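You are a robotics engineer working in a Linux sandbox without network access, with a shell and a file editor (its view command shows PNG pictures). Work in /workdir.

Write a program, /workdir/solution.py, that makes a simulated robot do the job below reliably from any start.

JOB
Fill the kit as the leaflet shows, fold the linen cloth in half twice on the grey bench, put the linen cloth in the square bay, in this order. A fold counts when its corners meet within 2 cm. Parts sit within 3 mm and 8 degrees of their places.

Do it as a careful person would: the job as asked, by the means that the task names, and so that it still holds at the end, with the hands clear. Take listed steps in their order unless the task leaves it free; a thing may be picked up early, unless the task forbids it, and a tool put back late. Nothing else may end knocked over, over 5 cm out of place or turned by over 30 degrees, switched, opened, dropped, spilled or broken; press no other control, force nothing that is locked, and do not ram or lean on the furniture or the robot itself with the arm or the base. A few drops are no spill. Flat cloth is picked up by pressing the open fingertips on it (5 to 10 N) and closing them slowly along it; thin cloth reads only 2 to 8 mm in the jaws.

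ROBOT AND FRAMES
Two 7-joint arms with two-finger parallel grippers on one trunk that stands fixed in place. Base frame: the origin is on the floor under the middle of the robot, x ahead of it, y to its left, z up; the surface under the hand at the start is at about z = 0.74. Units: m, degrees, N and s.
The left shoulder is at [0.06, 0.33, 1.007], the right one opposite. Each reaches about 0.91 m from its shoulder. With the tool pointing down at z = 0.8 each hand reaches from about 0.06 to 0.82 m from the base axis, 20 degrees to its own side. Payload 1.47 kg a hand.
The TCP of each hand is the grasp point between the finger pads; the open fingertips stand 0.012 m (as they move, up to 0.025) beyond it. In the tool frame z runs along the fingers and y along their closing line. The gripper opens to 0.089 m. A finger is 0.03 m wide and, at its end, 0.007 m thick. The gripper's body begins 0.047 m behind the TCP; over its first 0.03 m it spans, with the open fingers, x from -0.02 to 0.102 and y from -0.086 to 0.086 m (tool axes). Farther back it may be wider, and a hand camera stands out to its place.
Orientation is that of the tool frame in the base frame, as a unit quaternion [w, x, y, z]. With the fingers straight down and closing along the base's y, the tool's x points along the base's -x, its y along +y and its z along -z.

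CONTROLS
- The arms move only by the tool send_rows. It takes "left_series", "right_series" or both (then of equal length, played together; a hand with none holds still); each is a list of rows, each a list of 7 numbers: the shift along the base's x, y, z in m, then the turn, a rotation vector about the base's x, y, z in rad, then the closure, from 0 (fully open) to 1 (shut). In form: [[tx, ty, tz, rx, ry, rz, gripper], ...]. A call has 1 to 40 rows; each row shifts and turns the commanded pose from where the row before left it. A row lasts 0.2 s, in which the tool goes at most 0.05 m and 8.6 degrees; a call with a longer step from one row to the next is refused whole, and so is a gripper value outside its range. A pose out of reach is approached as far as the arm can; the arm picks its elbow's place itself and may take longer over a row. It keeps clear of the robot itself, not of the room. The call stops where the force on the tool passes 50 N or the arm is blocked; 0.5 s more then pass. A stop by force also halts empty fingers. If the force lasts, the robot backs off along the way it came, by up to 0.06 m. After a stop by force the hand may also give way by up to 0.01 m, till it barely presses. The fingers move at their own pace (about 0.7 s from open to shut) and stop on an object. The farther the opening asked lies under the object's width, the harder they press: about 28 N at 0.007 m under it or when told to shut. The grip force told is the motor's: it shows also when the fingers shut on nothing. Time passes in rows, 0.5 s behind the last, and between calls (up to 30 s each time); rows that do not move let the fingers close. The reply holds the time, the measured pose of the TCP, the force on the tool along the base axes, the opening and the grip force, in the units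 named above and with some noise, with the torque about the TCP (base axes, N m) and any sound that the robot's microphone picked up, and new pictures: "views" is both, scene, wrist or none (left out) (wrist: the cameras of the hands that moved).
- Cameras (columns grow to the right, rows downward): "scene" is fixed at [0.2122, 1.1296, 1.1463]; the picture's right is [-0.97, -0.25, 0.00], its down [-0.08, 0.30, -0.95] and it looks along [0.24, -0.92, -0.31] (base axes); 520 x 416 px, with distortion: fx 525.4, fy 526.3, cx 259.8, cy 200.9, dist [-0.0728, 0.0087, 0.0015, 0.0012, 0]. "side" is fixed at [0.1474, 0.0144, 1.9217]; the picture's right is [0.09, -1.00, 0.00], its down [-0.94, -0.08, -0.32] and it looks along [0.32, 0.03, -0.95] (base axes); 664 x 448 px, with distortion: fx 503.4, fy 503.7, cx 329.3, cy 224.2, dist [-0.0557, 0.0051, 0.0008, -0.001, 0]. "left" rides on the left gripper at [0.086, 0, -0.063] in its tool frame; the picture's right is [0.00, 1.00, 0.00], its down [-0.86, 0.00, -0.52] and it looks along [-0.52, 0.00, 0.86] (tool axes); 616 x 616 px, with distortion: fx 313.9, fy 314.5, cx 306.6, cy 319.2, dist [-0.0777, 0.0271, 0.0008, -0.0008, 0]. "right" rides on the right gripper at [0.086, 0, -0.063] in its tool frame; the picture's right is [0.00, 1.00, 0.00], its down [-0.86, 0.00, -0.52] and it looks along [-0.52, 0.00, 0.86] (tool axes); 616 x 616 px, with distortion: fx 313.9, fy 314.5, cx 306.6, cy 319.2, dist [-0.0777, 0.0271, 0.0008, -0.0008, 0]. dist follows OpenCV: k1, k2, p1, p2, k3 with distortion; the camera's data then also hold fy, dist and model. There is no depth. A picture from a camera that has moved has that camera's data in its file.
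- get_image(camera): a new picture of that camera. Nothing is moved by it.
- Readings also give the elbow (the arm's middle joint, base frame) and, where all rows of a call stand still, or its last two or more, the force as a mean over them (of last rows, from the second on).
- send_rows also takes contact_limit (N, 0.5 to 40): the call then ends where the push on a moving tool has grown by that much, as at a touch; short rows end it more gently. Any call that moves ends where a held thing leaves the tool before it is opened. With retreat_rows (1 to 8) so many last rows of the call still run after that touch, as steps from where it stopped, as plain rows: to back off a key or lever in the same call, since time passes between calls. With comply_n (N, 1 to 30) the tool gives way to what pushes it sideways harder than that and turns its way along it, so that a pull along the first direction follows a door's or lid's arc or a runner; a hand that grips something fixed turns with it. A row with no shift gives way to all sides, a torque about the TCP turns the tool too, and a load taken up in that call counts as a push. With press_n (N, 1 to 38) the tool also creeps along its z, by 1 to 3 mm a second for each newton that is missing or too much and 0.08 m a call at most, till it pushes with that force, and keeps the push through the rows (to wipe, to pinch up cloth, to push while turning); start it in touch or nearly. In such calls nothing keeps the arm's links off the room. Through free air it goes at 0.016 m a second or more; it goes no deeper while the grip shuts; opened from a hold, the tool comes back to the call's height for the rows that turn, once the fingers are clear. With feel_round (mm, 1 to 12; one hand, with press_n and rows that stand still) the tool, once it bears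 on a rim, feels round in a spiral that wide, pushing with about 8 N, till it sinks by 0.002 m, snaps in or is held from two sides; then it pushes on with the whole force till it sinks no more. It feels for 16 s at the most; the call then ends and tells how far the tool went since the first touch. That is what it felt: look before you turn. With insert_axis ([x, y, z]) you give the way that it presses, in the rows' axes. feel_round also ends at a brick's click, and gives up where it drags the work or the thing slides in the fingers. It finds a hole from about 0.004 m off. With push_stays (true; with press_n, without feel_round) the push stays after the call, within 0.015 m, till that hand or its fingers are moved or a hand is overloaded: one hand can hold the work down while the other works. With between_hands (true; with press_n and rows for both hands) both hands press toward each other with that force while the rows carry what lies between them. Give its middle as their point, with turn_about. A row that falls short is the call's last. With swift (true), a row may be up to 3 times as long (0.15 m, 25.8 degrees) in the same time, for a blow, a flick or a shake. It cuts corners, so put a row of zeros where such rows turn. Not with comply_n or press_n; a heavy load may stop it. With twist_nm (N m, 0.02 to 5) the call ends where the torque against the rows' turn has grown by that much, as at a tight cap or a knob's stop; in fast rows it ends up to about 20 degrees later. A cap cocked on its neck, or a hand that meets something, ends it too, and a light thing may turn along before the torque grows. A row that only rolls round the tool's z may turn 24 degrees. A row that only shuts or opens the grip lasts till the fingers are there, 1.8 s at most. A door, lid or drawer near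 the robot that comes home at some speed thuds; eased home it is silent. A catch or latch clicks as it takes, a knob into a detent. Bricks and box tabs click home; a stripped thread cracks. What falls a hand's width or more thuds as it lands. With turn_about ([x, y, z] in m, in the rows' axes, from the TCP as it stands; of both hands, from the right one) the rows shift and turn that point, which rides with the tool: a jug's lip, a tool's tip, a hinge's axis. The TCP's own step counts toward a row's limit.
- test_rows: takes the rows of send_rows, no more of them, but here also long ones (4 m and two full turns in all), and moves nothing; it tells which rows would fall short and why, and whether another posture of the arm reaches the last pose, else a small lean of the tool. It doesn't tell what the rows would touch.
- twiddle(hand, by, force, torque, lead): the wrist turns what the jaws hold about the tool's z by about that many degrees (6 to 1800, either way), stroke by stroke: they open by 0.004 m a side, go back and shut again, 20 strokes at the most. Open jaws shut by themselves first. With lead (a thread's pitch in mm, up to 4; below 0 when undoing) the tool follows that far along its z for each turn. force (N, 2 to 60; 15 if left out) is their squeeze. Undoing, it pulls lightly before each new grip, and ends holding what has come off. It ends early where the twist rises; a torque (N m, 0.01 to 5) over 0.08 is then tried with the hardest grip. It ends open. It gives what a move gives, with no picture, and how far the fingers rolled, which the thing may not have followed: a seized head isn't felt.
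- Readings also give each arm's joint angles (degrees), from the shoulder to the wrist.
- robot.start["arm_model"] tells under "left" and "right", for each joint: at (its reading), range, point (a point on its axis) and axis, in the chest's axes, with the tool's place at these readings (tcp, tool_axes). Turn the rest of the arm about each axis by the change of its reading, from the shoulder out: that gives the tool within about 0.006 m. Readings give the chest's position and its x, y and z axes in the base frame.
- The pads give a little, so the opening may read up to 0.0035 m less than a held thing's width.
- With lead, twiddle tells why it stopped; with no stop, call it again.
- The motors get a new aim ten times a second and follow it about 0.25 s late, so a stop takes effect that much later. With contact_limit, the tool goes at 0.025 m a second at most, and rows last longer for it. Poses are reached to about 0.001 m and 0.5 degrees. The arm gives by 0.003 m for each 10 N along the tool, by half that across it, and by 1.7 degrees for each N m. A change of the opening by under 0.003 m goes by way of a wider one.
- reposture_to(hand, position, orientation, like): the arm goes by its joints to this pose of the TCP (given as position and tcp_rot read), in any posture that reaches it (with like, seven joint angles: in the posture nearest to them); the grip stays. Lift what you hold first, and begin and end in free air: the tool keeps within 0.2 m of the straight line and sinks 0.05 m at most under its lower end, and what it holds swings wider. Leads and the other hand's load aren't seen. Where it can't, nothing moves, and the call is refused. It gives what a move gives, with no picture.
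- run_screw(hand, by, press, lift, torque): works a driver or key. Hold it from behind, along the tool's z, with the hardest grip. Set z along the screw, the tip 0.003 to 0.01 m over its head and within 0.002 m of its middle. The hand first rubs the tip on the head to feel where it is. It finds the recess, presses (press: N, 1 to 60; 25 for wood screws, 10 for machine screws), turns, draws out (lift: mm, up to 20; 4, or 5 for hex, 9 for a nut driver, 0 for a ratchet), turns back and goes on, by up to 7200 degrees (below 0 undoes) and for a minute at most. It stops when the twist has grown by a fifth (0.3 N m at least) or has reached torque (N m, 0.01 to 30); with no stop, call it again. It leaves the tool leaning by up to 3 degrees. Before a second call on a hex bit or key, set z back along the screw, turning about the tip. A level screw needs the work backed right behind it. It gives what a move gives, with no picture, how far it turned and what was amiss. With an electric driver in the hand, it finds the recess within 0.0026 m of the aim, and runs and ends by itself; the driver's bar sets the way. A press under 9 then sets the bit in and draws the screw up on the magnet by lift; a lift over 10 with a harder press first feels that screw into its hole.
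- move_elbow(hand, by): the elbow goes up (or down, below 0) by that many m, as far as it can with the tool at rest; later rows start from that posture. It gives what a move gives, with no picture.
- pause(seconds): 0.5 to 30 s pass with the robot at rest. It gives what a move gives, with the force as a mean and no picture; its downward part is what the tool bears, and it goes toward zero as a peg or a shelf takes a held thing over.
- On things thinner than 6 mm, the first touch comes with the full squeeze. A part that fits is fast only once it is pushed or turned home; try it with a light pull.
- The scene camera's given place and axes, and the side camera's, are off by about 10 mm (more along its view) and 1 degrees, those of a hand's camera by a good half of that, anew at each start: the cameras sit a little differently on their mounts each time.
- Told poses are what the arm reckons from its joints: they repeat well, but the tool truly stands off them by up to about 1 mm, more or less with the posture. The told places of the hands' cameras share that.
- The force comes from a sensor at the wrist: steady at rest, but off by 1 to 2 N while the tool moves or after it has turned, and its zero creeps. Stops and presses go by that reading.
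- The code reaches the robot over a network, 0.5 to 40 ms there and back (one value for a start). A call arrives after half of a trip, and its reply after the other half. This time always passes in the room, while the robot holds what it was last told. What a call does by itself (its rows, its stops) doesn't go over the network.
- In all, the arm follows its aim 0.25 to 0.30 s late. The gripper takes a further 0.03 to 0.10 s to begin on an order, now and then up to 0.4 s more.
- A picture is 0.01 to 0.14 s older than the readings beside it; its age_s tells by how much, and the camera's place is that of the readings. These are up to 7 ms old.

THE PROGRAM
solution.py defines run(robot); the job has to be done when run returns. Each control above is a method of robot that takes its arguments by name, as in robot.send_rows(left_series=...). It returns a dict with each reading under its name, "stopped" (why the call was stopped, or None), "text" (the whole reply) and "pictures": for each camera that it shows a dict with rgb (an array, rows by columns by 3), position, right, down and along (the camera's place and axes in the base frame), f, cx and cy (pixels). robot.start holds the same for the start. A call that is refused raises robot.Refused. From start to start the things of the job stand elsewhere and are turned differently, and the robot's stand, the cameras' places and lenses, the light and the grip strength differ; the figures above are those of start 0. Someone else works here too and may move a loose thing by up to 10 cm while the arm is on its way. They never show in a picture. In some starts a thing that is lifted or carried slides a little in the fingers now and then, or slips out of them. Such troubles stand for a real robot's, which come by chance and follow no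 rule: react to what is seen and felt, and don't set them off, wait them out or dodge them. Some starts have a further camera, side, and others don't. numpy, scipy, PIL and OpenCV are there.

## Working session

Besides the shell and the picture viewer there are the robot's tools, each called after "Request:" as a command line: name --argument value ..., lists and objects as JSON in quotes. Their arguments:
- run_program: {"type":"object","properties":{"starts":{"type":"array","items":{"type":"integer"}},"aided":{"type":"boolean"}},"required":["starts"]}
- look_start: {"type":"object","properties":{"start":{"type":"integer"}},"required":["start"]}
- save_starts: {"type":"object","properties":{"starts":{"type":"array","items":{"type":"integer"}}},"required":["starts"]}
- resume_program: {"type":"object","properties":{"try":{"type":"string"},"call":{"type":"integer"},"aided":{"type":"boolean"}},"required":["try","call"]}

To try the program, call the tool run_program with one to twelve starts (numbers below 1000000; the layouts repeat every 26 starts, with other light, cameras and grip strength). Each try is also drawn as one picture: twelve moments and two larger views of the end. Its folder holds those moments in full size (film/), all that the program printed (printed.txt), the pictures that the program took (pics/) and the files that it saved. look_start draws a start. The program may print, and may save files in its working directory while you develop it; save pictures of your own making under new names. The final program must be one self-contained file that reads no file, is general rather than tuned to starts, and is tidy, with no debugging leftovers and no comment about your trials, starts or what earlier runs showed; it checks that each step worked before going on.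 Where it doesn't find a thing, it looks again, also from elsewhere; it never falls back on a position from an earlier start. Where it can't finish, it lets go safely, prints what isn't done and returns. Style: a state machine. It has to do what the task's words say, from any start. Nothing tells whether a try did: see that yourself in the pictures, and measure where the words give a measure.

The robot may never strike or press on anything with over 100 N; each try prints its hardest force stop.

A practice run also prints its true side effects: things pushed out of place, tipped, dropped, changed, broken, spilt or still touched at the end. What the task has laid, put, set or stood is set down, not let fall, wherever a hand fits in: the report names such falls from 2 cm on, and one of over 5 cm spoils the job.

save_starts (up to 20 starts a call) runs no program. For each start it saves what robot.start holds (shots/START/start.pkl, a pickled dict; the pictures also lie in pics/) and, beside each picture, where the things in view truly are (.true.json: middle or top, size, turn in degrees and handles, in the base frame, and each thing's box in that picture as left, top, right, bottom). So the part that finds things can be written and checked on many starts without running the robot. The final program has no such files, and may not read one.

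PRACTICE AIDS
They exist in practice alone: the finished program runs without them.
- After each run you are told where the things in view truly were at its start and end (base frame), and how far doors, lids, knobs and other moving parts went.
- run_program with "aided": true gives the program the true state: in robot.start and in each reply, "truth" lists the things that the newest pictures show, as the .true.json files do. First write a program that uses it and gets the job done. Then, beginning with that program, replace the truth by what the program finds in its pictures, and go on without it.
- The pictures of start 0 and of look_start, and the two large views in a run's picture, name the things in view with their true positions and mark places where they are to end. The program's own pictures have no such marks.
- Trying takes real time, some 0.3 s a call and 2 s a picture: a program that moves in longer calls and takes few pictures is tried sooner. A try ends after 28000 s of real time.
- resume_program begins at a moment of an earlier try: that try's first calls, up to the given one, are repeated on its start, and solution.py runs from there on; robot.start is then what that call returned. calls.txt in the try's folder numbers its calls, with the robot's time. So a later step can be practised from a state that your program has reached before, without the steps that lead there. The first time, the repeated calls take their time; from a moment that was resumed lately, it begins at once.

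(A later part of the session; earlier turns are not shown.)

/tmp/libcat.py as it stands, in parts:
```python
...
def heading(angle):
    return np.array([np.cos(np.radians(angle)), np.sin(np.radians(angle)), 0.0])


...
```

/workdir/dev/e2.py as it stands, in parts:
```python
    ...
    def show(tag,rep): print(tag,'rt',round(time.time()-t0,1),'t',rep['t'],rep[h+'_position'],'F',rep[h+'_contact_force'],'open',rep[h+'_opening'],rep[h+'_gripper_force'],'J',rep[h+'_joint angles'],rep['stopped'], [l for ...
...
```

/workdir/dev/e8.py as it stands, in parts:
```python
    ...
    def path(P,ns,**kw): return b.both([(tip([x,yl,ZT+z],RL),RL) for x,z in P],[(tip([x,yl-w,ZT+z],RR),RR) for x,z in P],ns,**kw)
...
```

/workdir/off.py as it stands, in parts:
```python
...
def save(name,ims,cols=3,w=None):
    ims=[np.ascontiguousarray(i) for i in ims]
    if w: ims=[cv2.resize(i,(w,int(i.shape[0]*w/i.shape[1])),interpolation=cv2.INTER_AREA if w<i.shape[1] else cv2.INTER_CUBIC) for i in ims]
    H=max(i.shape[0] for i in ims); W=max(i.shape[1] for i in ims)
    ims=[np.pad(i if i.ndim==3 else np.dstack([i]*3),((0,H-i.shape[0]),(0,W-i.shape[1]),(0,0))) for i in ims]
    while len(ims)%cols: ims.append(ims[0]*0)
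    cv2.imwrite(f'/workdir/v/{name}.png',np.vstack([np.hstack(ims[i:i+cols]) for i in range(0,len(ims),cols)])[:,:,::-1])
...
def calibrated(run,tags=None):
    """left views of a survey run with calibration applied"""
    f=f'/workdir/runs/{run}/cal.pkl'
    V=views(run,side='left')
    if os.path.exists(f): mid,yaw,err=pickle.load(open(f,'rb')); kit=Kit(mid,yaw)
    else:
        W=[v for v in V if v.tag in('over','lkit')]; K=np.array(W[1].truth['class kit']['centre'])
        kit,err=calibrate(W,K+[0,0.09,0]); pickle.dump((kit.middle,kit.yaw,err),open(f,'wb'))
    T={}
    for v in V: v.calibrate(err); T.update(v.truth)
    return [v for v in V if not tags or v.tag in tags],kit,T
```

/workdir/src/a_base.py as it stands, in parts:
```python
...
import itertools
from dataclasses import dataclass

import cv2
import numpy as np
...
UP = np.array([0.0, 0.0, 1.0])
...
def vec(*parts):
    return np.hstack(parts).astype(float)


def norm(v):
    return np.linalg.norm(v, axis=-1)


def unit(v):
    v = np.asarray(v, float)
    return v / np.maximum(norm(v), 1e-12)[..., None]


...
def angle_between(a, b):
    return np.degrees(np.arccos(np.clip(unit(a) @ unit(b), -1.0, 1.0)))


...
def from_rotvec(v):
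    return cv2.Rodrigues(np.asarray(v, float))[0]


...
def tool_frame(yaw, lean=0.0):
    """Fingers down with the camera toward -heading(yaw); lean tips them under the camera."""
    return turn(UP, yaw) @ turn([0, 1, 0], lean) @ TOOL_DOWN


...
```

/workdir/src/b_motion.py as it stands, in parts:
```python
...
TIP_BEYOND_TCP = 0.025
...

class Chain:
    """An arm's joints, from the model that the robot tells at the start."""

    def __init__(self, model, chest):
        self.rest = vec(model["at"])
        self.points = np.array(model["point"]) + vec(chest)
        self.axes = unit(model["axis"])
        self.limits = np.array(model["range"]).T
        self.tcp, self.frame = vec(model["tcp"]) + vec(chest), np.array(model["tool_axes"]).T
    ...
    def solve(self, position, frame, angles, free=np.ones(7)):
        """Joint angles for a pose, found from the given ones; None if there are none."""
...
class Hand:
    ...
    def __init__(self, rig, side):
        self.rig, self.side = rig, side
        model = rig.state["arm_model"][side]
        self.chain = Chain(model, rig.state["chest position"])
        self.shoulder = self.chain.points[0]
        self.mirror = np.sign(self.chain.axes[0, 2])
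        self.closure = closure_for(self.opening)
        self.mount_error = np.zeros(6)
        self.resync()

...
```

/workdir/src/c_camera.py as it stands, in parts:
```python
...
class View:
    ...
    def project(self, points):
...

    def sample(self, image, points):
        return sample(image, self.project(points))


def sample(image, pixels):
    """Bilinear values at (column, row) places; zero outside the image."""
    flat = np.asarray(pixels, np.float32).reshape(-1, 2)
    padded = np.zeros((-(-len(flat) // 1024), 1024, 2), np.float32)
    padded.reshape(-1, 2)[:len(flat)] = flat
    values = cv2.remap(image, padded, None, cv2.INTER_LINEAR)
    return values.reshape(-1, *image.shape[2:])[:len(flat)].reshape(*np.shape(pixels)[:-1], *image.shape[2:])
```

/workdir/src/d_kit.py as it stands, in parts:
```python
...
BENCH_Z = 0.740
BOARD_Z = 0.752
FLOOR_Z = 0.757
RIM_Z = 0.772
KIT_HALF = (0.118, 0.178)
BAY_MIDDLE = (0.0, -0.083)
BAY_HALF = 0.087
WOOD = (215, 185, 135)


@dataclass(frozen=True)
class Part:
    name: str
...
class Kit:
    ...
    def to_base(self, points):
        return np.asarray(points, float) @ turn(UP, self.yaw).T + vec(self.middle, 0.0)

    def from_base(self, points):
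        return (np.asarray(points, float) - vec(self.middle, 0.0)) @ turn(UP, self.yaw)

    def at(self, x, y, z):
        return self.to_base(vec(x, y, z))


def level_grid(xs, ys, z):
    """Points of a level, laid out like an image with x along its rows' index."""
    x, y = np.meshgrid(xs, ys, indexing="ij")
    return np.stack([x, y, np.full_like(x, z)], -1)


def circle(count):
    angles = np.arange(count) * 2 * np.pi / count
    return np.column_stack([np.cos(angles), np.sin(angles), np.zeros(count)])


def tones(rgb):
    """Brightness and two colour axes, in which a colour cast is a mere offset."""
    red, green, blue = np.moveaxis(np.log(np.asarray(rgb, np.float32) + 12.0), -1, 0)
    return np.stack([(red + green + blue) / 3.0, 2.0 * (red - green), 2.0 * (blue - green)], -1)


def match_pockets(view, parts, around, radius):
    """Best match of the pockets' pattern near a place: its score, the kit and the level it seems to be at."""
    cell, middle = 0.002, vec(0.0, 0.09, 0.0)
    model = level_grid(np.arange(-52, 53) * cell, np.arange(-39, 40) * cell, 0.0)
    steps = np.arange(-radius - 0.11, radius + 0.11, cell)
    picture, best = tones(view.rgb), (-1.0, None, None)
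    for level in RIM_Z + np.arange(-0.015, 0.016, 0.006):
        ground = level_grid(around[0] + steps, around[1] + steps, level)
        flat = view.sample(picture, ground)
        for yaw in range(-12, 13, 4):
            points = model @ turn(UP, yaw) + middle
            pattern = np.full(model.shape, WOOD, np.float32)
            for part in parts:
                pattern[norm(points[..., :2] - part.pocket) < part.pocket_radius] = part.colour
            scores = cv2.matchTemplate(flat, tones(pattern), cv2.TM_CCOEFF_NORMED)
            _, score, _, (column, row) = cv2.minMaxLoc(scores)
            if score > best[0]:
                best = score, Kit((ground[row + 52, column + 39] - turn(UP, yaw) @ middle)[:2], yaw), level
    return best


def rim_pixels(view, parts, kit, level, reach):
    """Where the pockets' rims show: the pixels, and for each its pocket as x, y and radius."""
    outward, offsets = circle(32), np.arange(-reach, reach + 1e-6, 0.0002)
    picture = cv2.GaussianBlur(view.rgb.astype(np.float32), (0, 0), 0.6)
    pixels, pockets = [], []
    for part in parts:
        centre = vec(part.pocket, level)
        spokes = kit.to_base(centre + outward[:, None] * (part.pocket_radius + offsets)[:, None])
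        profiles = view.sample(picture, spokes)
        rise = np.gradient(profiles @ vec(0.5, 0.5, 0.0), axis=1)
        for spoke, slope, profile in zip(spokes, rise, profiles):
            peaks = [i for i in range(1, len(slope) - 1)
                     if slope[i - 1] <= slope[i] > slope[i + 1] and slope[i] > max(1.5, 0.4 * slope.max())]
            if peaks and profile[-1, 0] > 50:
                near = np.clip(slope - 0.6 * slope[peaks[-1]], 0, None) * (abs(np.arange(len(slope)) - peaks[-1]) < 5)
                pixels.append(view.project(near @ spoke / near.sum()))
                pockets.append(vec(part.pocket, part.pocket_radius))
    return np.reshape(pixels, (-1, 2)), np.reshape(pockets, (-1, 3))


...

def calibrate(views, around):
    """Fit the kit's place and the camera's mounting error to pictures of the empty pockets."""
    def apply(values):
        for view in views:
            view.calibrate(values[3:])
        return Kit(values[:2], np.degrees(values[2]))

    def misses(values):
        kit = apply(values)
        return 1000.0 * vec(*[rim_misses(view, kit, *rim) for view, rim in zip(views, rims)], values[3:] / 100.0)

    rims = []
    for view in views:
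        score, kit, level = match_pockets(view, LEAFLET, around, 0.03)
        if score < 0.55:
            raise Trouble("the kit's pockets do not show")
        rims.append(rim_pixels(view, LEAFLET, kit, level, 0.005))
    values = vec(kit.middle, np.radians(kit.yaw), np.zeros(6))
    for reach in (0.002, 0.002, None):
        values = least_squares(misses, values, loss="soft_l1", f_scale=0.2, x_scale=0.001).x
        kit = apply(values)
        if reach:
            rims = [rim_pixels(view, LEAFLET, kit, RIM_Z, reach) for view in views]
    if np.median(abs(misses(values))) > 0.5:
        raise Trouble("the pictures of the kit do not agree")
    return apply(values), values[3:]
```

View /workdir/v/a.png

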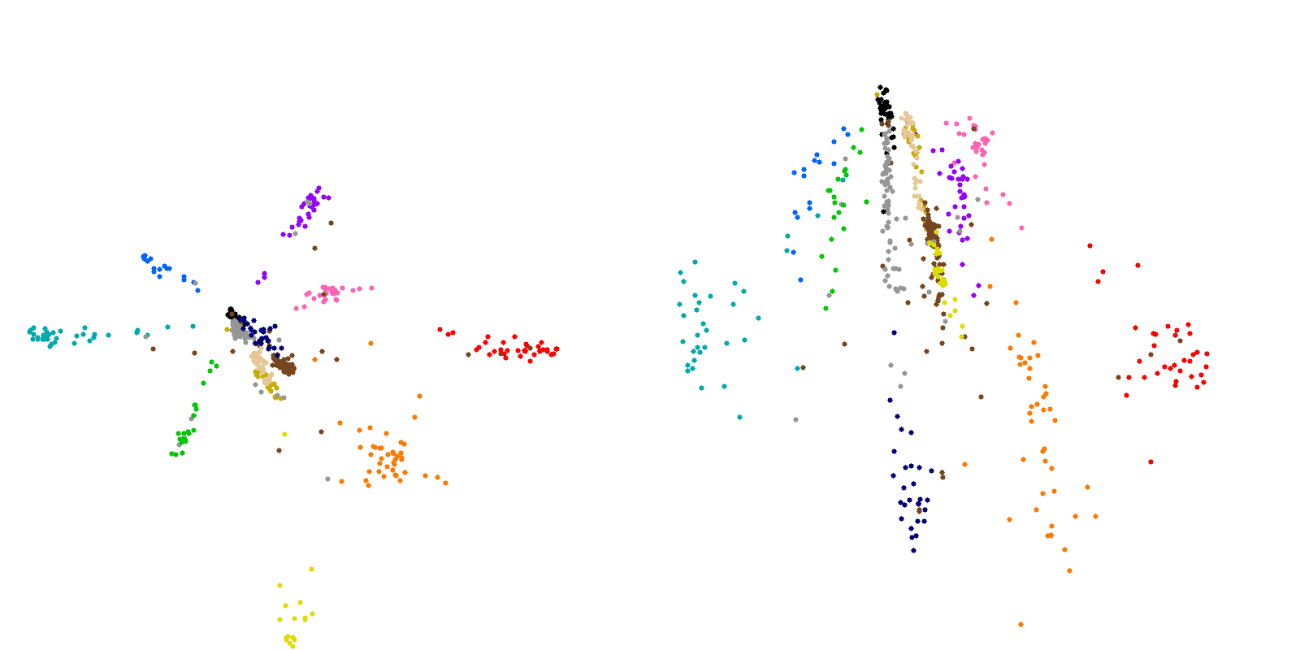

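```bash
cd /workdir; python3 - <<'E'
s=open('src/d_kit.py').read()
a=s.index('@dataclass(frozen=True)\nclass Part:'); b=s.index('@dataclass\nclass Kit:')
s=s[:a]+'''OWN, PALE, EITHER = range(3)


@dataclass(frozen=True)
class Shape:
    """A turned part, in mm from its foot."""
    bands: tuple  # lower height and radius, upper height and radius, finish
    discs: tuple  # height, radius and finish of circles that show from above
    spot: float  # height of the middle of its coloured bulk
    grips: tuple  # heights at which the fingertips may end, the best first
    pocket_mm: float

    @property
    def height(self):
        return self.bands[-1][2] / 1000.0

    @property
    def radius(self):
        return max(band[3] for band in self.bands) / 1000.0


JAR = Shape(((0, 16, 19, 16, PALE), (19, 17, 29, 17, OWN)), ((29, 17, OWN),), 25, (17.5,), 17.5)
MOULD = Shape(((0, 22, 22, 22, OWN),), ((22, 22, OWN), (22, 15, OWN)), 18, (12,), 22.5)
BEAKER = Shape(((0, 16.5, 40, 17.3, OWN),), ((40, 17.3, OWN), (40, 14.3, OWN)), 26, (20, 26), 17.5)
TINT = Shape(((0, 11.3, 43, 11.3, EITHER), (46, 7.8, 56, 7.8, PALE), (56, 5, 70, 3, OWN)), (), 34, (24, 29), 12)
GLOSS = Shape(((0, 12, 43, 12, OWN), (43, 8.8, 78, 8.8, PALE)), ((78, 8.8, PALE),), 24, (24, 29), 12.5)
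RESIN = Shape(((0, 13.8, 58, 13.8, OWN), (63, 9.5, 76, 9.5, OWN), (76, 6, 94, 2, OWN)), (), 38, (34, 41), 14.5)


@dataclass(frozen=True)
class Part:
    name: str
    shape: Shape
    hue: object  # two colour axes as in tones(), or "black" or "white"
    row: int
    column: int
    mark: tuple  # colour of its pocket's floor

    @property
    def pocket(self):
        return 0.081 - 0.054 * self.row, 0.1445 - 0.054 * self.column

    @property
    def pocket_radius(self):
        return self.shape.pocket_mm / 1000.0


LEAFLET = (
    Part("yellow tint bottle", TINT, (0.44, -2.6), 0, 2, (170, 130, 30)),
    Part("small resin bottle", RESIN, "black", 0, 1, (45, 38, 38)),
    Part("red tint bottle", TINT, (2.35, -0.26), 0, 0, (145, 35, 32)),
    Part("blue gel jar", JAR, (-0.62, 0.40), 1, 2, (85, 125, 165)),
    Part("gloss bottle", GLOSS, (-1.5, -0.14), 1, 1, (45, 105, 95)),
    Part("purple gel jar", JAR, (0.60, 0.92), 1, 0, (120, 75, 145)),
    Part("green gel jar", JAR, (-0.39, -0.95), 2, 2, (100, 130, 65)),
    Part("beige gel jar", JAR, (0.24, -0.48), 2, 1, (160, 130, 90)),
    Part("pink gel jar", JAR, (0.77, 0.21), 2, 0, (180, 95, 110)),
    Part("ring mould", MOULD, "white", 3, 2, (160, 150, 140)),
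    Part("mixing beaker", BEAKER, (1.25, -1.15), 3, 0, (160, 85, 35)),
)


'''+s[b:]
s=s.replace("= part.colour","= part.mark")
s=s.replace('''        return self.to_base(vec(x, y, z))
''','''        return self.to_base(vec(x, y, z))

    def surface(self, points):
        """Height of the bench, the board or the kit under the points."""
        x, y, _ = np.moveaxis(self.from_base(points), -1, 0)
        on_board = (x > BOARD_X[0]) & (x < BOARD_X[1]) & (y > BOARD_Y[0]) & (y < BOARD_Y[1])
        on_kit = (abs(x) < KIT_HALF[0]) & (abs(y) < KIT_HALF[1])
        in_bay = (abs(x - BAY_MIDDLE[0]) < BAY_HALF) & (abs(y - BAY_MIDDLE[1]) < BAY_HALF)
        return np.select([in_bay, on_kit, on_board], [FLOOR_Z, RIM_Z, BOARD_Z], BENCH_Z)
''')
s=s.replace("KIT_HALF =","BOARD_X = (-0.147, 0.383)\nBOARD_Y = (-0.197, 0.393)\nKIT_HALF =")
s=s.replace("WOOD = (215, 185, 135)\n\n\n","WOOD = (215, 185, 135)\nWOOD_HUE = (0.24, -0.48)\n")
s=s.replace('''def calibrate(views, around):''','''def colour_cast(views, kit):
    """What the light and the camera add to the two colour axes, as the kit's wood tells."""
    wood = kit.to_base(level_grid([-0.054, 0.0, 0.054], np.arange(0.02, 0.16, 0.01), RIM_Z)).reshape(-1, 3)
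    return np.median(np.vstack([tones(view.sample(view.rgb, wood)) for view in views]), 0)[1:] - WOOD_HUE


def calibrate(views, around):''')
open('src/d_kit.py','w').write(s)

s=open('src/b_motion.py').read()
s=s.replace('''class Chain:''','''def tip_beyond(opening):
    """The fingers swing: the wider they stand, the less they reach beyond the TCP."""
    return TIP_BEYOND_TCP - 9.3 * (opening / 2 - 0.007) ** 2


def gripper_boxes(opening):
    """The gripper as boxes in the tool frame, each as its low and its high corner."""
    half, tip = opening / 2, tip_beyond(opening)
    finger = [((-0.0155, half, tip - 0.010), (0.0155, half + 0.0075, tip)),
              ((-0.0160, half, tip - 0.050), (0.0160, half + 0.0135, tip - 0.010)),
              ((-0.0160, half, tip - 0.058), (0.0160, half + 0.0300, tip - 0.044)),
              ((-0.0160, half, tip - 0.100), (0.0160, half + 0.0500, tip - 0.056))]
    mirrored = [((low[0], -high[1], low[2]), (high[0], -low[1], high[2])) for low, high in finger]
    body = [((-0.024, -0.052, -0.080), (0.024, 0.052, -0.046)),
            ((-0.057, -0.052, -0.250), (0.060, 0.052, -0.078)),
            ((0.060, -0.026, -0.120), (0.106, 0.026, -0.060))]
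    return np.array(finger + mirrored + body)


class Chain:''')
s=s.replace("        self.mount_error = np.zeros(6)\n","        self.mount_error, self.colour_cast = np.zeros(6), np.zeros(2)\n")
open('src/b_motion.py','w').write(s)

s=open('src/c_camera.py').read()
s=s.replace('''    def sample(self, image, points):''','''    @cached_property
    def clear(self):
        """1 where the picture shows the room, 0 on its border and on the hand's own gripper."""
        mask = np.zeros(self.rgb.shape[:2], np.float32)
        mask[4:-4, 4:-4] = 1.0
        for box in gripper_boxes(self.opening)[:-2]:
            corners = np.array(list(itertools.product(*(box + [[-0.001], [0.001]]).T)))
            corners[:, 2] = np.maximum(corners[:, 2], -0.07)
            pixels = self.project(self.tool_position + corners @ self.tool_frame.T)
            cv2.fillConvexPoly(mask, cv2.convexHull(pixels.astype(np.int32)), 0.0)
        return mask

    @cached_property
    def smooth(self):
        return cv2.GaussianBlur(self.rgb.astype(np.float32), (0, 0), 0.7)

    @cached_property
    def tones(self):
        """The picture in tones(), less the colour cast and its general brightness."""
        picture = tones(self.smooth)
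        level = np.percentile(picture[::4, ::4, 0][self.clear[::4, ::4] > 0], 65)
        return picture - np.float32([level, *self.hand.colour_cast])

    def sample(self, image, points):''')
s=s.replace('''def sample(image, pixels):''','''def tones(rgb):
    """Brightness and two colour axes, in which a colour cast is a mere offset."""
    red, green, blue = np.moveaxis(np.log(np.asarray(rgb, np.float32) + 12.0), -1, 0)
    return np.stack([(red + green + blue) / 3.0, 2.0 * (red - green), 2.0 * (blue - green)], -1)


def ramp(values, zero_at, one_at):
    return np.clip((values - zero_at) / (one_at - zero_at), 0.0, 1.0)


def blur(image, sigma):
    return cv2.GaussianBlur(image, (0, 0), sigma)


def sample(image, pixels):''')
s=s.replace("cv2.GaussianBlur(self.rgb.astype(np.float32), (0, 0), 0.7)","blur(self.rgb.astype(np.float32), 0.7)")
open('src/c_camera.py','w').write(s)
s=open('src/d_kit.py').read()
a=s.index('def tones(rgb):'); b=s.index('def match_pockets')
s=s[:a]+s[b:]
s=s.replace("    picture = cv2.GaussianBlur(view.rgb.astype(np.float32), (0, 0), 0.6)\n","").replace("profiles = view.sample(picture, spokes)","profiles = view.sample(view.smooth, spokes)")
open('src/d_kit.py','w').write(s)
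s=open('src/a_base.py').read()
s=s.replace("from dataclasses import dataclass\n","from dataclasses import dataclass\nfrom functools import cached_property, lru_cache\n")
open('src/a_base.py','w').write(s)
E
cat > src/e_parts.py <<'E'
# --------------------------------------------------------------------------
# Finding the parts
# --------------------------------------------------------------------------

SEEN_SCORE = 0.42
SIDE, END, DISC = range(3)


@dataclass
class Placement:
    """A part with the middle and the direction of its axis."""
    part: Part
    middle: np.ndarray
    axis: np.ndarray
    score: float = 0.0

    @property
    def tilt(self):
        return angle_between(self.axis, UP)

    def at_height(self, height):
        return self.middle + (height - self.part.shape.height / 2) * self.axis

    def skin(self):
        return skin(self.part.shape, self.middle, self.axis)


def likeness(tone, hue):
    """How well tones fit a hue, from 0 to 1."""
    brightness, colour = tone[..., 0], tone[..., 1:]
    if hue == "black":
        return ramp(brightness, -0.6, -1.05) * ramp(norm(colour), 0.8, 0.45)
    if hue == "white":
        return ramp(brightness, -0.6, -0.1) * ramp(norm(colour), 0.45, 0.25)
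    if hue == "pale":
        return ramp(brightness, -1.2, -0.7) * ramp(norm(colour), 0.9, 0.5)
    along = colour @ unit(hue)
    across = abs(colour @ unit((-hue[1], hue[0])))
    return ramp(along / norm(hue), 0.2, 0.5) * ramp(across - 0.16 * along, 0.16, 0.0)


def crosswise(axes):
    first = unit(np.cross(axes, [0.37, 0.84, 0.4]))
    return first, np.cross(axes, first)


def skin(shape, middles, axes):
    """Points all over the surface of a part."""
    rings = np.array([(height, radius) for low, wide, high, narrow, _ in shape.bands for height, radius in
                      np.linspace((low, wide), (high, narrow), 2 + int((high - low) / 8))]) / 1000.0
    first, second = crosswise(axes)
    local = (circle(16)[:, None] * rings[:, 1, None] + UP * (rings[:, 0, None] - shape.height / 2)).reshape(-1, 3)
    return middles[..., None, :] + local @ np.stack([first, second, axes], -2)


@lru_cache(maxsize=None)
def outline_pattern(shape):
    """For each point of a part's outline: kind, height, radius, angle, its band's middle height, finish."""
    rows = []
    for low, wide, high, narrow, finish in shape.bands:
        count = max(2, int((high - low) / 4))
        for share, angle in itertools.product((np.arange(count) + 0.5) / count, (-90, 90)):
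            rows.append((SIDE, low + share * (high - low), wide + share * (narrow - wide), angle, (low + high) / 2, finish))
        for height, radius in ((low, wide), (high, narrow)):
            rows += [(END, height, radius, angle, (low + high) / 2, finish)
                     for angle in np.linspace(-90, 90, 2 + int(radius / 1.6))[1:-1]]
    for height, radius, finish in shape.discs:
        rows += [(DISC, height, radius, angle, height, finish) for angle in np.arange(0, 360, 240 / radius)]
    kind, height, radius, angle, band, finish = np.array(rows).T
    half = shape.height / 2
    return kind, height / 1000 - half, radius / 1000, np.radians(angle), band / 1000 - half, finish


def outline(shape, middles, axes, view):
    """Points of a part's outline in a view, one-pixel steps out of it, and which of them may show."""
    kind, height, radius, angle, band, _ = outline_pattern(shape)
    sight = (view.place - middles)[..., None, :]
    toward, axes = unit(sight), axes[..., None, :]
    from_above = np.sum(toward * axes, -1)
    front = unit(toward - from_above[..., None] * axes + 1e-9)
    flip = np.where(kind == END, -np.sign(height - band) * np.sign(from_above), 1.0)
    radial = (flip * np.cos(angle))[..., None] * front + np.sin(angle)[:, None] * np.cross(axes, front)
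    points = middles[..., None, :] + height[:, None] * axes + radius[:, None] * radial
    tangent = np.where((kind == SIDE)[:, None], axes, np.cross(axes, radial))
    outward = unit(np.cross(tangent, view.place - points))
    spread = (height - band)[:, None] * axes + radius[:, None] * radial
    outward *= (np.sign(np.sum(outward * spread, -1)) * norm(view.place - points) / view.focal[0])[..., None]
    shown = ((kind != DISC) | (from_above > 0.2)) & (view.sample(view.clear, points) > 0.99)
    return points, outward, shown


def edge_fit(part, inside, outside):
    """How well the tones on both sides fit the outline's points, which run along the last but one axis."""
    finish = outline_pattern(part.shape)[5]
    own, pale = likeness(inside, part.hue), likeness(inside, "pale")
    fits = np.select([finish == OWN, finish == PALE], [own, 0.6 * pale], np.maximum(own, 0.6 * pale))
    return fits * np.tanh(norm(inside - outside) / 0.2)


def pose_scores(part, middles, axes, views, slack):
    """Share of the outline that the pictures bear out within slack pixels, for many poses at once."""
    found, expected = 0.0, 0.5 * len(outline_pattern(part.shape)[0])
    for view in views:
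        points, outward, shown = outline(part.shape, middles, axes, view)
        fits = edge_fit(part, *(view.sample(view.tones, points + way * outward) for way in (-slack, slack)))
        found, expected = found + np.sum(fits * shown, -1), expected + 0.85 * np.sum(shown, -1)
    return found / expected


def edge_offsets(placement, view, reach):
    """The outline's points, their unit normals, the distance of the edge along each, and weights."""
    points, outward, shown = outline(placement.part.shape, placement.middle, placement.axis, view)
    steps = np.arange(-reach - 1.5, reach + 1.51, 0.5)
    pixels = view.project(points + steps[:, None, None] * outward)
    tone, colour = sample(view.tones, pixels), sample(view.smooth, pixels)
    slope = norm(colour[4:-2] - colour[2:-4])
    fits = edge_fit(placement.part, tone[:-6], tone[6:])
    merit = fits * np.sqrt(slope) * np.exp(-0.5 * (steps[3:-3, None] / reach) ** 2)
    best, index = merit.argmax(0), np.arange(len(points))
    near = slope * (abs(np.arange(len(slope))[:, None] - best) <= 2)
    near = np.clip(near - 0.7 * near.max(0), 0.0, None) + 1e-9
    offsets = steps[3:-3] @ near / near.sum(0)
    return points, unit(outward), offsets * norm(outward), fits[best, index] * shown / norm(outward)


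def refine(placement, views, shifts=np.eye(3), turns=np.eye(3), reaches=(5, 4, 3, 2, 2)):
    """Draw a placement onto the edges in the views, moving it only by the given shifts and turns."""
    placement = Placement(placement.part, placement.middle.copy(), placement.axis.copy())
    shifts, turns = np.reshape(shifts, (-1, 3)), np.reshape(turns, (-1, 3))
    for reach in reaches:
        points, normals, offsets, weights = map(np.concatenate, zip(*(edge_offsets(placement, v, reach) for v in views)))
        effect = np.hstack([normals @ shifts.T, np.cross(points - placement.middle, normals) @ turns.T / 0.02])
        step, trust = np.zeros(effect.shape[1]), weights
        for _ in range(4):
            step = np.linalg.solve((effect.T * trust) @ effect + 300.0 * np.eye(len(step)), (effect.T * trust) @ offsets)
            trust = weights / (1.0 + ((offsets - effect @ step) / (0.0002 * reach)) ** 2)
        placement.middle += step[:len(shifts)] @ shifts
        placement.axis = from_rotvec(step[len(shifts):] @ turns / 0.02) @ placement.axis
    placement.score = float(pose_scores(placement.part, placement.middle, placement.axis, views, 1.5))
    return placement


def at_rest(shape, middles, axes, kit):
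    """The same middles at the heights at which the parts touch what is under them."""
    points = skin(shape, middles, axes)
    return middles + UP * np.max(kit.surface(points) - points[..., 2], -1)[..., None]


def coloured_spots(part, views, grid, count):
    """The places of a grid at which the views best agree on a patch of the part's colour."""
    found, looks = 0.0, 0.0
    for view in views:
        size = 0.3 * part.shape.radius * view.focal[0] / (view.place[2] - RIM_Z)
        stands_out = ramp(norm(blur(view.tones, size) - cv2.blur(view.tones, (int(14 * size),) * 2)), 0.0, 0.4)
        evidence = np.dstack([blur(likeness(view.tones, part.hue) * view.clear, size) * stands_out, view.clear])
        seen = view.sample(evidence.astype(np.float32), grid)
        found, looks = found + np.sqrt(seen[..., 0]), looks + seen[..., 1]
    merit = found / (looks + 0.7)
    peaks = (merit == ndimage.maximum_filter(merit, (9, 9, 99))) & (merit > max(0.15, 0.5 * merit.max()))
    return grid[peaks][np.argsort(-merit[peaks])[:count]]


def find_part(part, views, kit, around, radius):
    """The best placement of a part within radius of a place, standing, leaning or lying; or None."""
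    shape, steps = part.shape, np.arange(-radius, radius + 1e-6, 0.004)
    ground = level_grid(around[0] + steps, around[1] + steps, 0.0)
    ground[..., 2] = kit.surface(ground)
    grid = ground[:, :, None] + np.arange(0.012, shape.spot / 1000.0 + 0.013, 0.006)[:, None] * UP
    shifts = level_grid(*[np.arange(-0.006, 0.0061, 0.003)] * 2, 0.0).reshape(-1, 1, 3)
    families = ([UP], 0.47 * circle(8) + 0.88 * UP, circle(24))
    guesses = []
    for spot, axes in itertools.product(coloured_spots(part, views, grid, 5), map(np.array, families)):
        axes = np.broadcast_to(axes, (len(shifts), *axes.shape))
        middles = at_rest(shape, spot + shifts + (shape.height / 2 - shape.spot / 1000.0) * axes, axes, kit)
        scores = pose_scores(part, middles, axes, views, 2.5)
        best = np.unravel_index(scores.argmax(), scores.shape)
        guesses.append(Placement(part, middles[best], axes[best], scores[best]))
    fits = [settled(guess, views, kit) for guess in sorted(guesses, key=lambda guess: -guess.score)[:4]]
    best = max(fits, key=lambda fit: fit.score, default=None)
    return best if best and best.score > SEEN_SCORE else None


def settled(guess, views, kit):
    """Refine a guess; a part that is nearly upright stands flat on what is under it."""
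    fit = refine(guess, views)
    if fit.tilt < 12.0:
        foot = vec(fit.middle[:2], kit.surface(fit.middle))
        upright = Placement(fit.part, foot + UP * fit.part.shape.height / 2, UP)
        return refine(upright, views, np.eye(3)[:2], [], (3, 2, 2))
    fit.score -= 20.0 * max(0.0, abs(at_rest(fit.part.shape, fit.middle, fit.axis, kit)[2] - fit.middle[2]) - 0.004)
    return fit


E
python3 - <<'E'
s=open('off.py').read()
s=s.replace("    for v in V: v.calibrate(err); T.update(v.truth)\n","    for v in V: v.calibrate(err); T.update(v.truth)\n    cast=colour_cast([v for v in V if v.tag=='lkit'],kit)\n    for v in V: v.hand.colour_cast=cast\n")
s+='''
def draw(v,pls,scale=1,im=None):
    if im is None: im=cv2.resize(v.rgb,None,fx=scale,fy=scale,interpolation=cv2.INTER_CUBIC)
    for p in pls:
        if p is None: continue
        pts,_,sh=outline(p.part.shape,p.middle,p.axis,v)
        for q in v.project(pts[sh]): cv2.circle(im,tuple(((q+0.5)*scale-0.5).round().astype(int)),1 if scale>1 else 0,(0,255,0),-1)
    return im
'''
open('off.py','w').write(s)
E
cat > dev/t_parts.py <<'E'
import sys,time; sys.path.insert(0,'/workdir')
from off import *
runs=sys.argv[1:] or [r[5:] for r in sorted(glob.glob('runs/017_start*'))+sorted(glob.glob('runs/016_start*'))]
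for r in runs:
    V,kit,T=calibrated(r,['parts']); t0=time.time(); o=[]; pls=[]
    if len(V)>3: V=[V[0],V[1],V[4]]
    for p in LEAFLET:
        f=find_part(p,V,kit,kit.at(0.02,0.33,0),0.24); pls.append(f); t=T[p.name]
        if f is None: o.append(p.name[:4]+' NONE'); continue
        e=(f.middle-t['centre'])*1000; bad=norm(e)>3.5 or abs(f.tilt-t['tilt'])>5
        o.append(f"{p.name[:4]} {f.score:.2f}"+(f" BAD{e.round()} tilt {f.tilt:.0f}/{t['tilt']}" if bad else f"/{norm(e):.1f}"))
    print(r,' '.join(o),round(time.time()-t0,1))
    save('p_'+r,[draw(v,pls) for v in V])
E
python3 dev/t_parts.py
```

```text
017_start1 yell 0.74/3.0 smal 0.68/1.1 red  0.72/1.7 blue 0.72/1.9 glos 0.50/2.0 purp 0.68/2.8 gree 0.66/2.8 beig NONE pink 0.69/1.3 ring 0.49 BAD[54. 59. 11.] tilt 100/0 mixi 0.80/1.2 8.0
017_start14 yell 0.73/1.8 smal 0.71/1.5 red  0.74/1.7 blue 0.70/1.6 glos 0.47/1.6 purp 0.68/1.5 gree 0.70/1.5 beig NONE pink 0.63/1.7 ring 0.47 BAD[229.  58.   9.] tilt 106/0 mixi NONE 7.6
017_start18 yell 0.67/0.8 smal 0.66/1.5 red  0.68/0.3 blue 0.72/1.4 glos 0.45/1.4 purp 0.67/1.7 gree 0.67/1.2 beig NONE pink 0.64/1.2 ring 0.46 BAD[ 289. -148.   23.] tilt 95/0 mixi 0.93/1.6 7.3
017_start21 yell 0.71/1.0 smal 0.64/1.1 red  0.76/1.0 blue 0.68/0.7 glos 0.57/1.1 purp 0.70/1.2 gree 0.65/1.4 beig NONE pink 0.71/0.8 ring 0.45 BAD[  89. -113.   12.] tilt 83/0 mixi 0.93/0.6 7.3
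017_start24 yell 0.66/1.4 smal 0.72/1.0 red  0.74/1.6 blue 0.69/1.0 glos 0.57/1.1 purp 0.69/1.5 gree 0.62/1.2 beig 0.58/2.4 pink 0.70/1.7 ring 0.90/1.5 mixi NONE 7.0
017_start25 yell 0.65/1.1 smal 0.71/1.6 red  0.75/1.1 blue 0.74/0.8 glos 0.50/1.0 purp 0.66/0.9 gree 0.72/0.9 beig NONE pink 0.69/1.0 ring 0.79/1.2 mixi 0.85/0.5 5.9
016_start2 yell 0.55/1.8 smal 0.58/2.8 red  0.77/3.2 blue 0.63/0.9 glos NONE purp 0.59/1.6 gree 0.69/2.0 beig 0.47 BAD[ -54. -339.   30.] tilt 86/0 pink 0.68/2.3 ring 0.44 BAD[ 189. -173.   12.] tilt 105/0 mixi 0.72/1.5 6.9
016_start22 yell 0.75/1.3 smal 0.59/1.8 red  0.67/1.0 blue 0.75/1.9 glos NONE purp 0.60/1.5 gree 0.65/1.4 beig NONE pink 0.58/1.7 ring 0.52 BAD[110. -82.  11.] tilt 105/0 mixi 0.90/1.7 7.9
016_start5 yell 0.75/1.6 smal 0.61/1.2 red  0.73/0.9 blue 0.75/1.3 glos 0.46/0.9 purp 0.64/1.1 gree 0.63/1.9 beig NONE pink 0.56/1.4 ring 0.50 BAD[ 277. -183.   25.] tilt 105/0 mixi 0.84/1.3 6.9
```

```bash
cd /workdir; cat > /tmp/g.py <<'E'
import sys,time; sys.path.insert(0,'/workdir')
from off import *
ims=[]
for r,names in (('017_start1',['beige gel jar','ring mould']),('017_start14',['mixing beaker','beige gel jar']),('017_start21',['ring mould','beige gel jar'])):
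    V,kit,T=calibrated(r,['parts'])
    for n in names:
        p=[q for q in LEAFLET if q.name==n][0]; t=T[n]
        ax=UP if not t['tilt'] else heading(t['yaw'])
        f=refine(Placement(p,np.array(t['centre']),ax),V); print(r,n,f.score,f.axis,t)
        for v in V:
            px=v.project(np.array(t['centre'])).astype(int); a=cv2.getRectSubPix(draw(v,[f],3),(200,200),tuple(3.*px)); 
            b=cv2.resize(cv2.getRectSubPix((likeness(v.tones,p.hue)*255).astype(np.uint8),(67,67),tuple(1.*px)),(100,100))
            c=cv2.resize(cv2.getRectSubPix(v.rgb,(67,67),tuple(1.*px)),(100,100))
            ims.append(np.hstack([a,np.vstack([np.dstack([b]*3),c])]))
save('a',ims,6)
save('b',[np.where(v.clear[...,None]>0,v.rgb,v.rgb//2+np.uint8([100,0,0])) for v in V],3,500)
E
python3 /tmp/g.py
```

```text
017_start1 beige gel jar 0.7159939512965918 [-0.0122 -0.0026  0.9999] {'name': 'beige gel jar', 'centre': [0.428, 0.582, 0.754], 'size': [0.034, 0.034, 0.029], 'yaw': 170.0, 'tilt': 0, 'foot_top_z': [0.74, 0.769]}
017_start1 ring mould 0.8113598432697233 [0.0006 0.0054 1.    ] {'name': 'ring mould', 'centre': [0.603, 0.355, 0.763], 'size': [0.044, 0.044, 0.022], 'yaw': -153.0, 'tilt': 0, 'foot_top_z': [0.752, 0.774]}
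017_start14 mixing beaker 0.24931589886796596 [-0.9551 -0.1114 -0.2746] {'name': 'mixing beaker', 'centre': [0.581, 0.514, 0.757], 'size': [0.035, 0.033, 0.04], 'yaw': -175.0, 'tilt': 89, 'foot_top_z': [0.733, 0.78]}
017_start14 beige gel jar 0.7374110242246018 [ 0.0065 -0.0049  1.    ] {'name': 'beige gel jar', 'centre': [0.363, 0.364, 0.766], 'size': [0.034, 0.034, 0.029], 'yaw': 149.0, 'tilt': 0, 'foot_top_z': [0.752, 0.781]}
017_start21 ring mould 0.882455033229575 [0.0007 0.0287 0.9996] {'name': 'ring mould', 'centre': [0.567, 0.364, 0.763], 'size': [0.044, 0.044, 0.022], 'yaw': -88.0, 'tilt': 0, 'foot_top_z': [0.752, 0.774]}
017_start21 beige gel jar 0.7404264701096136 [ 0.0191 -0.0063  0.9998] {'name': 'beige gel jar', 'centre': [0.426, 0.374, 0.766], 'size': [0.034, 0.034, 0.029], 'yaw': -90.0, 'tilt': 0, 'foot_top_z': [0.752, 0.781]}
```

View /workdir/v/a.png

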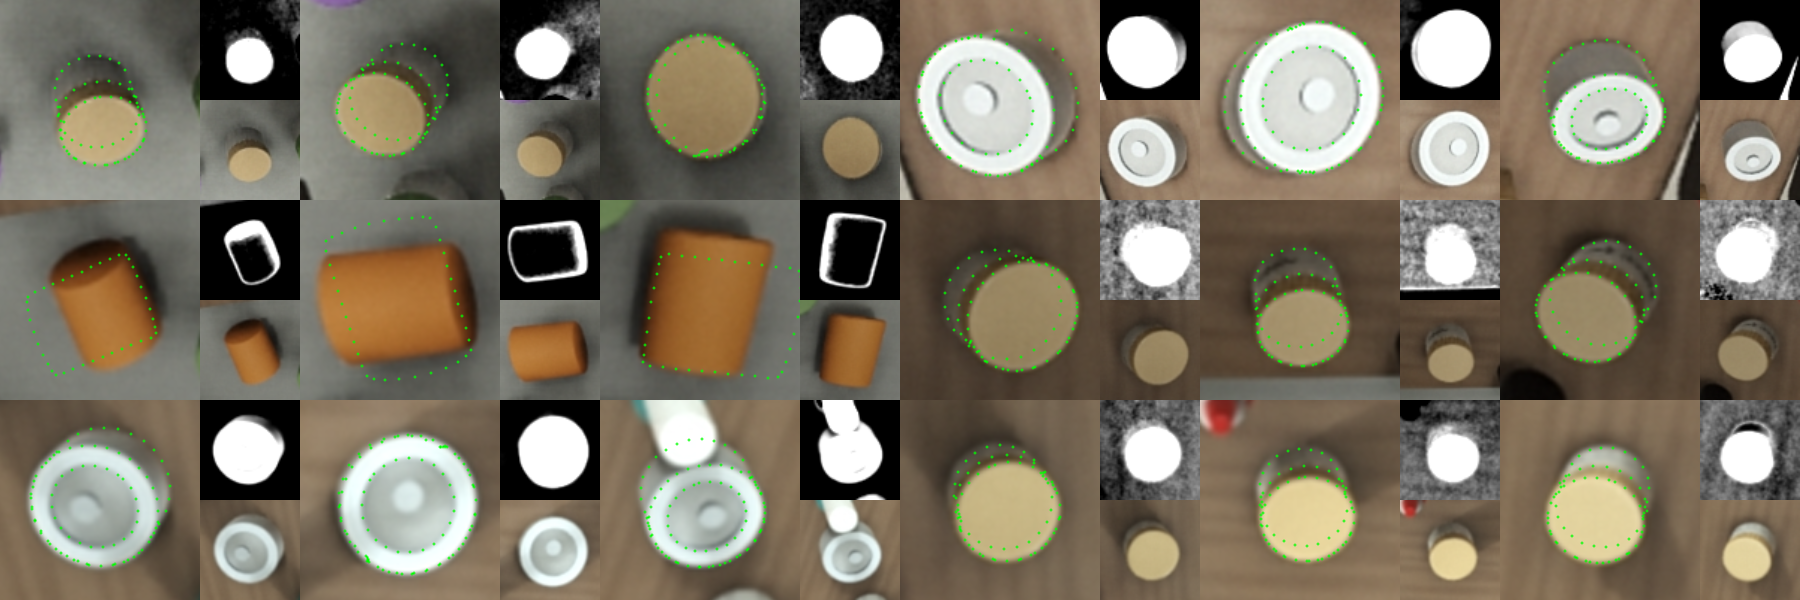

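View /workdir/v/b.png

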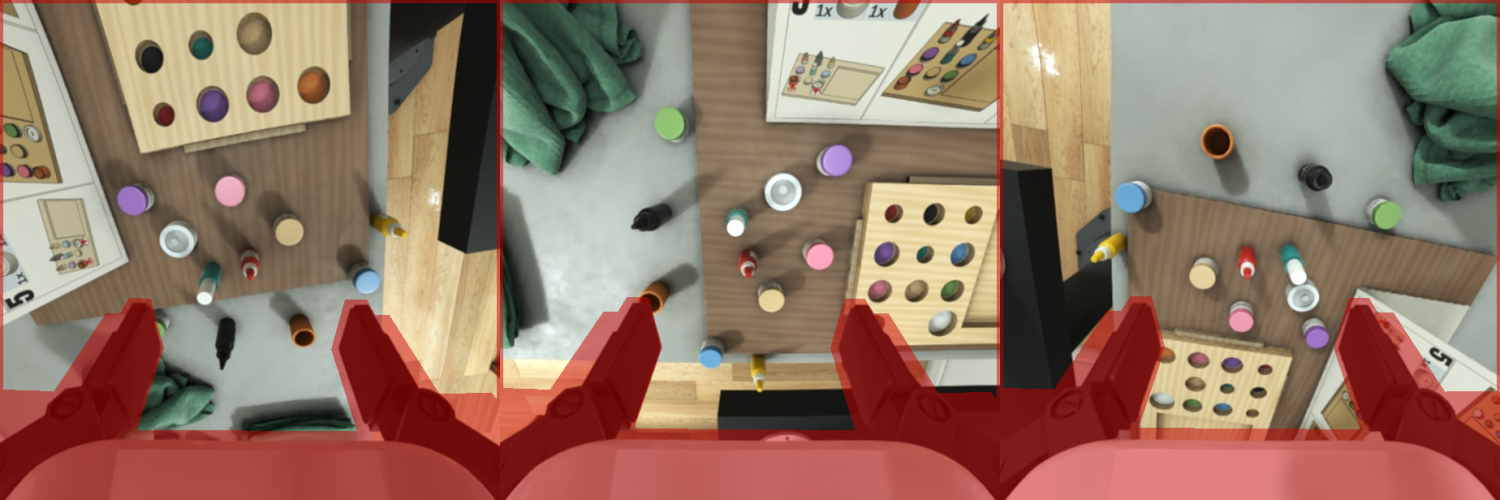

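```bash
cd /workdir; python3 - <<'E'
s=open('src/e_parts.py').read()
a=s.index('def find_part('); b=s.index('def settled(')
s=s[:a]+'''def find_part(part, views, kit, around, radius):
    """The best placement of a part within radius of a place, standing, leaning or lying; or None."""
    shape, steps = part.shape, np.arange(-radius, radius + 1e-6, 0.004)
    ground = level_grid(around[0] + steps, around[1] + steps, 0.0)
    ground[..., 2] = kit.surface(ground)
    ground[~kit.may_hold_parts(ground, on_kit=ground[len(steps) // 2, len(steps) // 2, 2] > BOARD_Z), 2] = 9.0
    grid = ground[:, :, None] + np.arange(0.012, shape.spot / 1000.0 + 0.013, 0.006)[:, None] * UP
    shifts = level_grid(*[np.arange(-0.006, 0.0061, 0.003)] * 2, 0.0).reshape(-1, 1, 3)
    spots, fits = coloured_spots(part, views, grid), []
    for count, families in ((25, [UP[None]]), (8, [0.47 * circle(8) + 0.883 * UP, circle(24)])):
        guesses = []
        for spot, axes in itertools.product(spots[:count], families):
            axes = np.broadcast_to(axes, (len(shifts), *axes.shape))
            middles = at_rest(shape, spot + shifts + (shape.height / 2 - shape.spot / 1000.0) * axes, axes, kit)
            scores = pose_scores(part, middles, axes, views, 2.5)
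            best = np.unravel_index(scores.argmax(), scores.shape)
            guesses.append(Placement(part, middles[best], axes[best], scores[best]))
        fits += [settled(guess, views, kit) for guess in sorted(guesses, key=lambda guess: -guess.score)[:3]]
        if any(fit.score > SURE_SCORE and fit.tilt < 1.0 for fit in fits):
            break
    return max((fit for fit in fits if fit.score > SEEN_SCORE), key=lambda fit: fit.score, default=None)


'''+s[b:]
s=s.replace("def coloured_spots(part, views, grid, count):","def coloured_spots(part, views, grid):").replace("[np.argsort(-merit[peaks])[:count]]","[np.argsort(-merit[peaks])]")
s=s.replace("max(0.15, 0.5 * merit.max())","max(0.15, 0.4 * merit.max())")
s=s.replace("SEEN_SCORE = 0.42\n","SEEN_SCORE = 0.42\nSURE_SCORE = 0.6\n")
s=s.replace("ramp(across - 0.16 * along, 0.16, 0.0)","ramp(across - 0.12 * along * (1.0 + np.minimum(along, 1.5)), 0.16, 0.0)")
s=s.replace("[own, 0.6 * pale], np.maximum(own, 0.6 * pale))","[own, 0.8 * pale], np.maximum(own, 0.6 * pale))")
open('src/e_parts.py','w').write(s)
s=open('src/d_kit.py').read()
s=s.replace("(1.25, -1.15)","(1.45, -1.85)")
s=s.replace('''    def surface(self''','''    def may_hold_parts(self, points, on_kit):
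        """Whether the points lie over the bench, and off the leaflet's stand and, if asked, the kit."""
        x, y, _ = np.moveaxis(self.from_base(points), -1, 0)
        under_leaflet = (x > LEAFLET_X[0]) & (y > LEAFLET_Y[0]) & (y < LEAFLET_Y[1])
        return (x > BENCH_FRONT - 0.02) & ~under_leaflet & (on_kit | (self.surface(points) <= BOARD_Z))

    def surface(self''')
s=s.replace("BOARD_X =","BENCH_FRONT = -0.167\nLEAFLET_X = (0.186, 0.379)\nLEAFLET_Y = (-0.112, 0.308)\nLEAFLET_TOP = 1.017\nBOARD_X =",1)
open('src/d_kit.py','w').write(s)
E
python3 dev/t_parts.py
```

```text
017_start1 yell 0.78/3.0 smal 0.68/1.1 red  0.75/1.8 blue 0.75/1.9 glos 0.62/2.0 purp 0.70/2.8 gree 0.68/2.8 beig 0.75/2.6 pink 0.75/1.2 ring 0.81/0.3 mixi 0.96/1.2 3.3
017_start14 yell 0.80/1.8 smal 0.71/1.5 red  0.80/1.7 blue 0.73/1.6 glos 0.59/1.6 purp 0.70/1.5 gree 0.72/1.5 beig 0.77/1.8 pink 0.67/1.6 ring 0.85/1.7 mixi 0.81/0.8 3.9
017_start18 yell 0.72/0.8 smal 0.66/1.5 red  0.76/0.3 blue 0.77/1.4 glos 0.55/1.4 purp 0.72/1.7 gree 0.73/1.2 beig 0.73/0.8 pink 0.70/1.2 ring 0.71/1.6 mixi 0.87/1.7 3.9
017_start21 yell 0.77/0.9 smal 0.64/1.1 red  0.80/1.0 blue 0.72/0.6 glos 0.67/1.2 purp 0.72/1.2 gree 0.67/1.4 beig 0.78/0.7 pink 0.73/0.8 ring 0.88/1.2 mixi 0.82/0.4 2.7
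017_start24 yell 0.71/1.4 smal 0.72/1.0 red  0.78/1.5 blue 0.72/1.0 glos 0.69/1.1 purp 0.73/1.5 gree 0.64/1.2 beig 0.62/2.5 pink 0.75/1.7 ring 0.90/1.5 mixi 0.85/1.0 4.3
017_start25 yell 0.71/1.2 smal 0.71/1.6 red  0.81/1.1 blue 0.79/0.8 glos 0.60/1.0 purp 0.67/0.9 gree 0.77/0.9 beig 0.54 BAD[-4. -0. -6.] tilt 0/29 pink 0.72/1.0 ring 0.79/1.2 mixi 0.74/0.5 3.4
016_start2 yell 0.66/1.8 smal 0.58/2.8 red  0.84/3.1 blue 0.67/0.8 glos 0.53/0.8 purp 0.64/1.7 gree 0.74/2.0 beig 0.75/2.4 pink 0.66 BAD[-1.  6. -6.] tilt 0/26 ring 0.84/1.0 mixi 0.95/1.5 5.5
016_start22 yell 0.82/1.3 smal 0.59/1.8 red  0.77/0.9 blue 0.80/1.9 glos 0.53/1.1 purp 0.66/1.5 gree 0.71/1.4 beig 0.72/1.7 pink 0.67/1.7 ring 0.79/1.0 mixi 0.86/1.7 4.3
016_start5 yell 0.82/1.6 smal 0.61/1.2 red  0.80/0.9 blue 0.79/1.4 glos 0.59/0.9 purp 0.71/1.1 gree 0.69/1.9 beig 0.73/2.1 pink 0.65/1.5 ring 0.69/2.1 mixi 0.94/1.3 3.4
```

```bash
cd /workdir; python3 - <<'E'
s=open('src/e_parts.py').read()
s=s.replace('''        if any(fit.score > SURE_SCORE and fit.tilt < 1.0 for fit in fits):
            break
''','''        sure = [fit.at_height(shape.spot / 1000.0) for fit in fits if fit.score > SURE_SCORE]
        spots = sure[:1] or spots
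''')
open('src/e_parts.py','w').write(s)
E
python3 dev/t_parts.py
```

```text
017_start1 yell 0.78/3.0 smal 0.68/1.1 red  0.75/1.8 blue 0.75/1.9 glos 0.62/2.0 purp 0.70/2.8 gree 0.68/2.8 beig 0.75/2.6 pink 0.75/1.2 ring 0.81/0.3 mixi 0.96/1.2 4.3
017_start14 yell 0.80/1.8 smal 0.71/1.5 red  0.80/1.7 blue 0.73/1.6 glos 0.59/1.6 purp 0.70/1.5 gree 0.72/1.5 beig 0.77/1.8 pink 0.67/1.6 ring 0.85/1.7 mixi 0.81/0.8 4.8
017_start18 yell 0.72/0.8 smal 0.66/1.5 red  0.76/0.3 blue 0.77/1.4 glos 0.55/1.4 purp 0.72/1.7 gree 0.73/1.2 beig 0.73/0.8 pink 0.70/1.2 ring 0.71/1.6 mixi 0.87/1.7 5.5
017_start21 yell 0.77/0.9 smal 0.64/1.1 red  0.80/1.0 blue 0.72/0.6 glos 0.67/1.2 purp 0.72/1.2 gree 0.67/1.4 beig 0.78/0.7 pink 0.73/0.8 ring 0.88/1.2 mixi 0.82/0.4 4.7
017_start24 yell 0.71/1.4 smal 0.72/1.0 red  0.78/1.5 blue 0.72/1.0 glos 0.69/1.1 purp 0.73/1.5 gree 0.64/1.2 beig 0.62/2.5 pink 0.75/1.7 ring 0.90/1.5 mixi 0.85/1.0 5.6
017_start25 yell 0.71/1.2 smal 0.71/1.6 red  0.81/1.1 blue 0.79/0.8 glos 0.60/1.0 purp 0.67/0.9 gree 0.77/0.9 beig 0.54 BAD[-4. -0. -6.] tilt 0/29 pink 0.72/1.0 ring 0.79/1.2 mixi 0.74 BAD[-5.  1.  5.] tilt 19/0 4.5
016_start2 yell 0.66/1.8 smal 0.58/2.8 red  0.84/3.1 blue 0.67/0.8 glos 0.53/0.8 purp 0.64/1.7 gree 0.74/2.0 beig 0.75/2.4 pink 0.75/2.2 ring 0.84/1.0 mixi 0.95/1.5 5.2
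016_start22 yell 0.82/1.3 smal 0.59/1.8 red  0.77/0.9 blue 0.80/1.9 glos 0.53/1.1 purp 0.66/1.5 gree 0.71/1.4 beig 0.72/1.7 pink 0.67/1.7 ring 0.79/1.0 mixi 0.86/1.7 5.2
016_start5 yell 0.82/1.6 smal 0.61/1.2 red  0.80/0.9 blue 0.79/1.4 glos 0.59/0.9 purp 0.71/1.1 gree 0.69/1.9 beig 0.73/2.1 pink 0.65/1.4 ring 0.69/2.1 mixi 0.94/1.3 4.1
```

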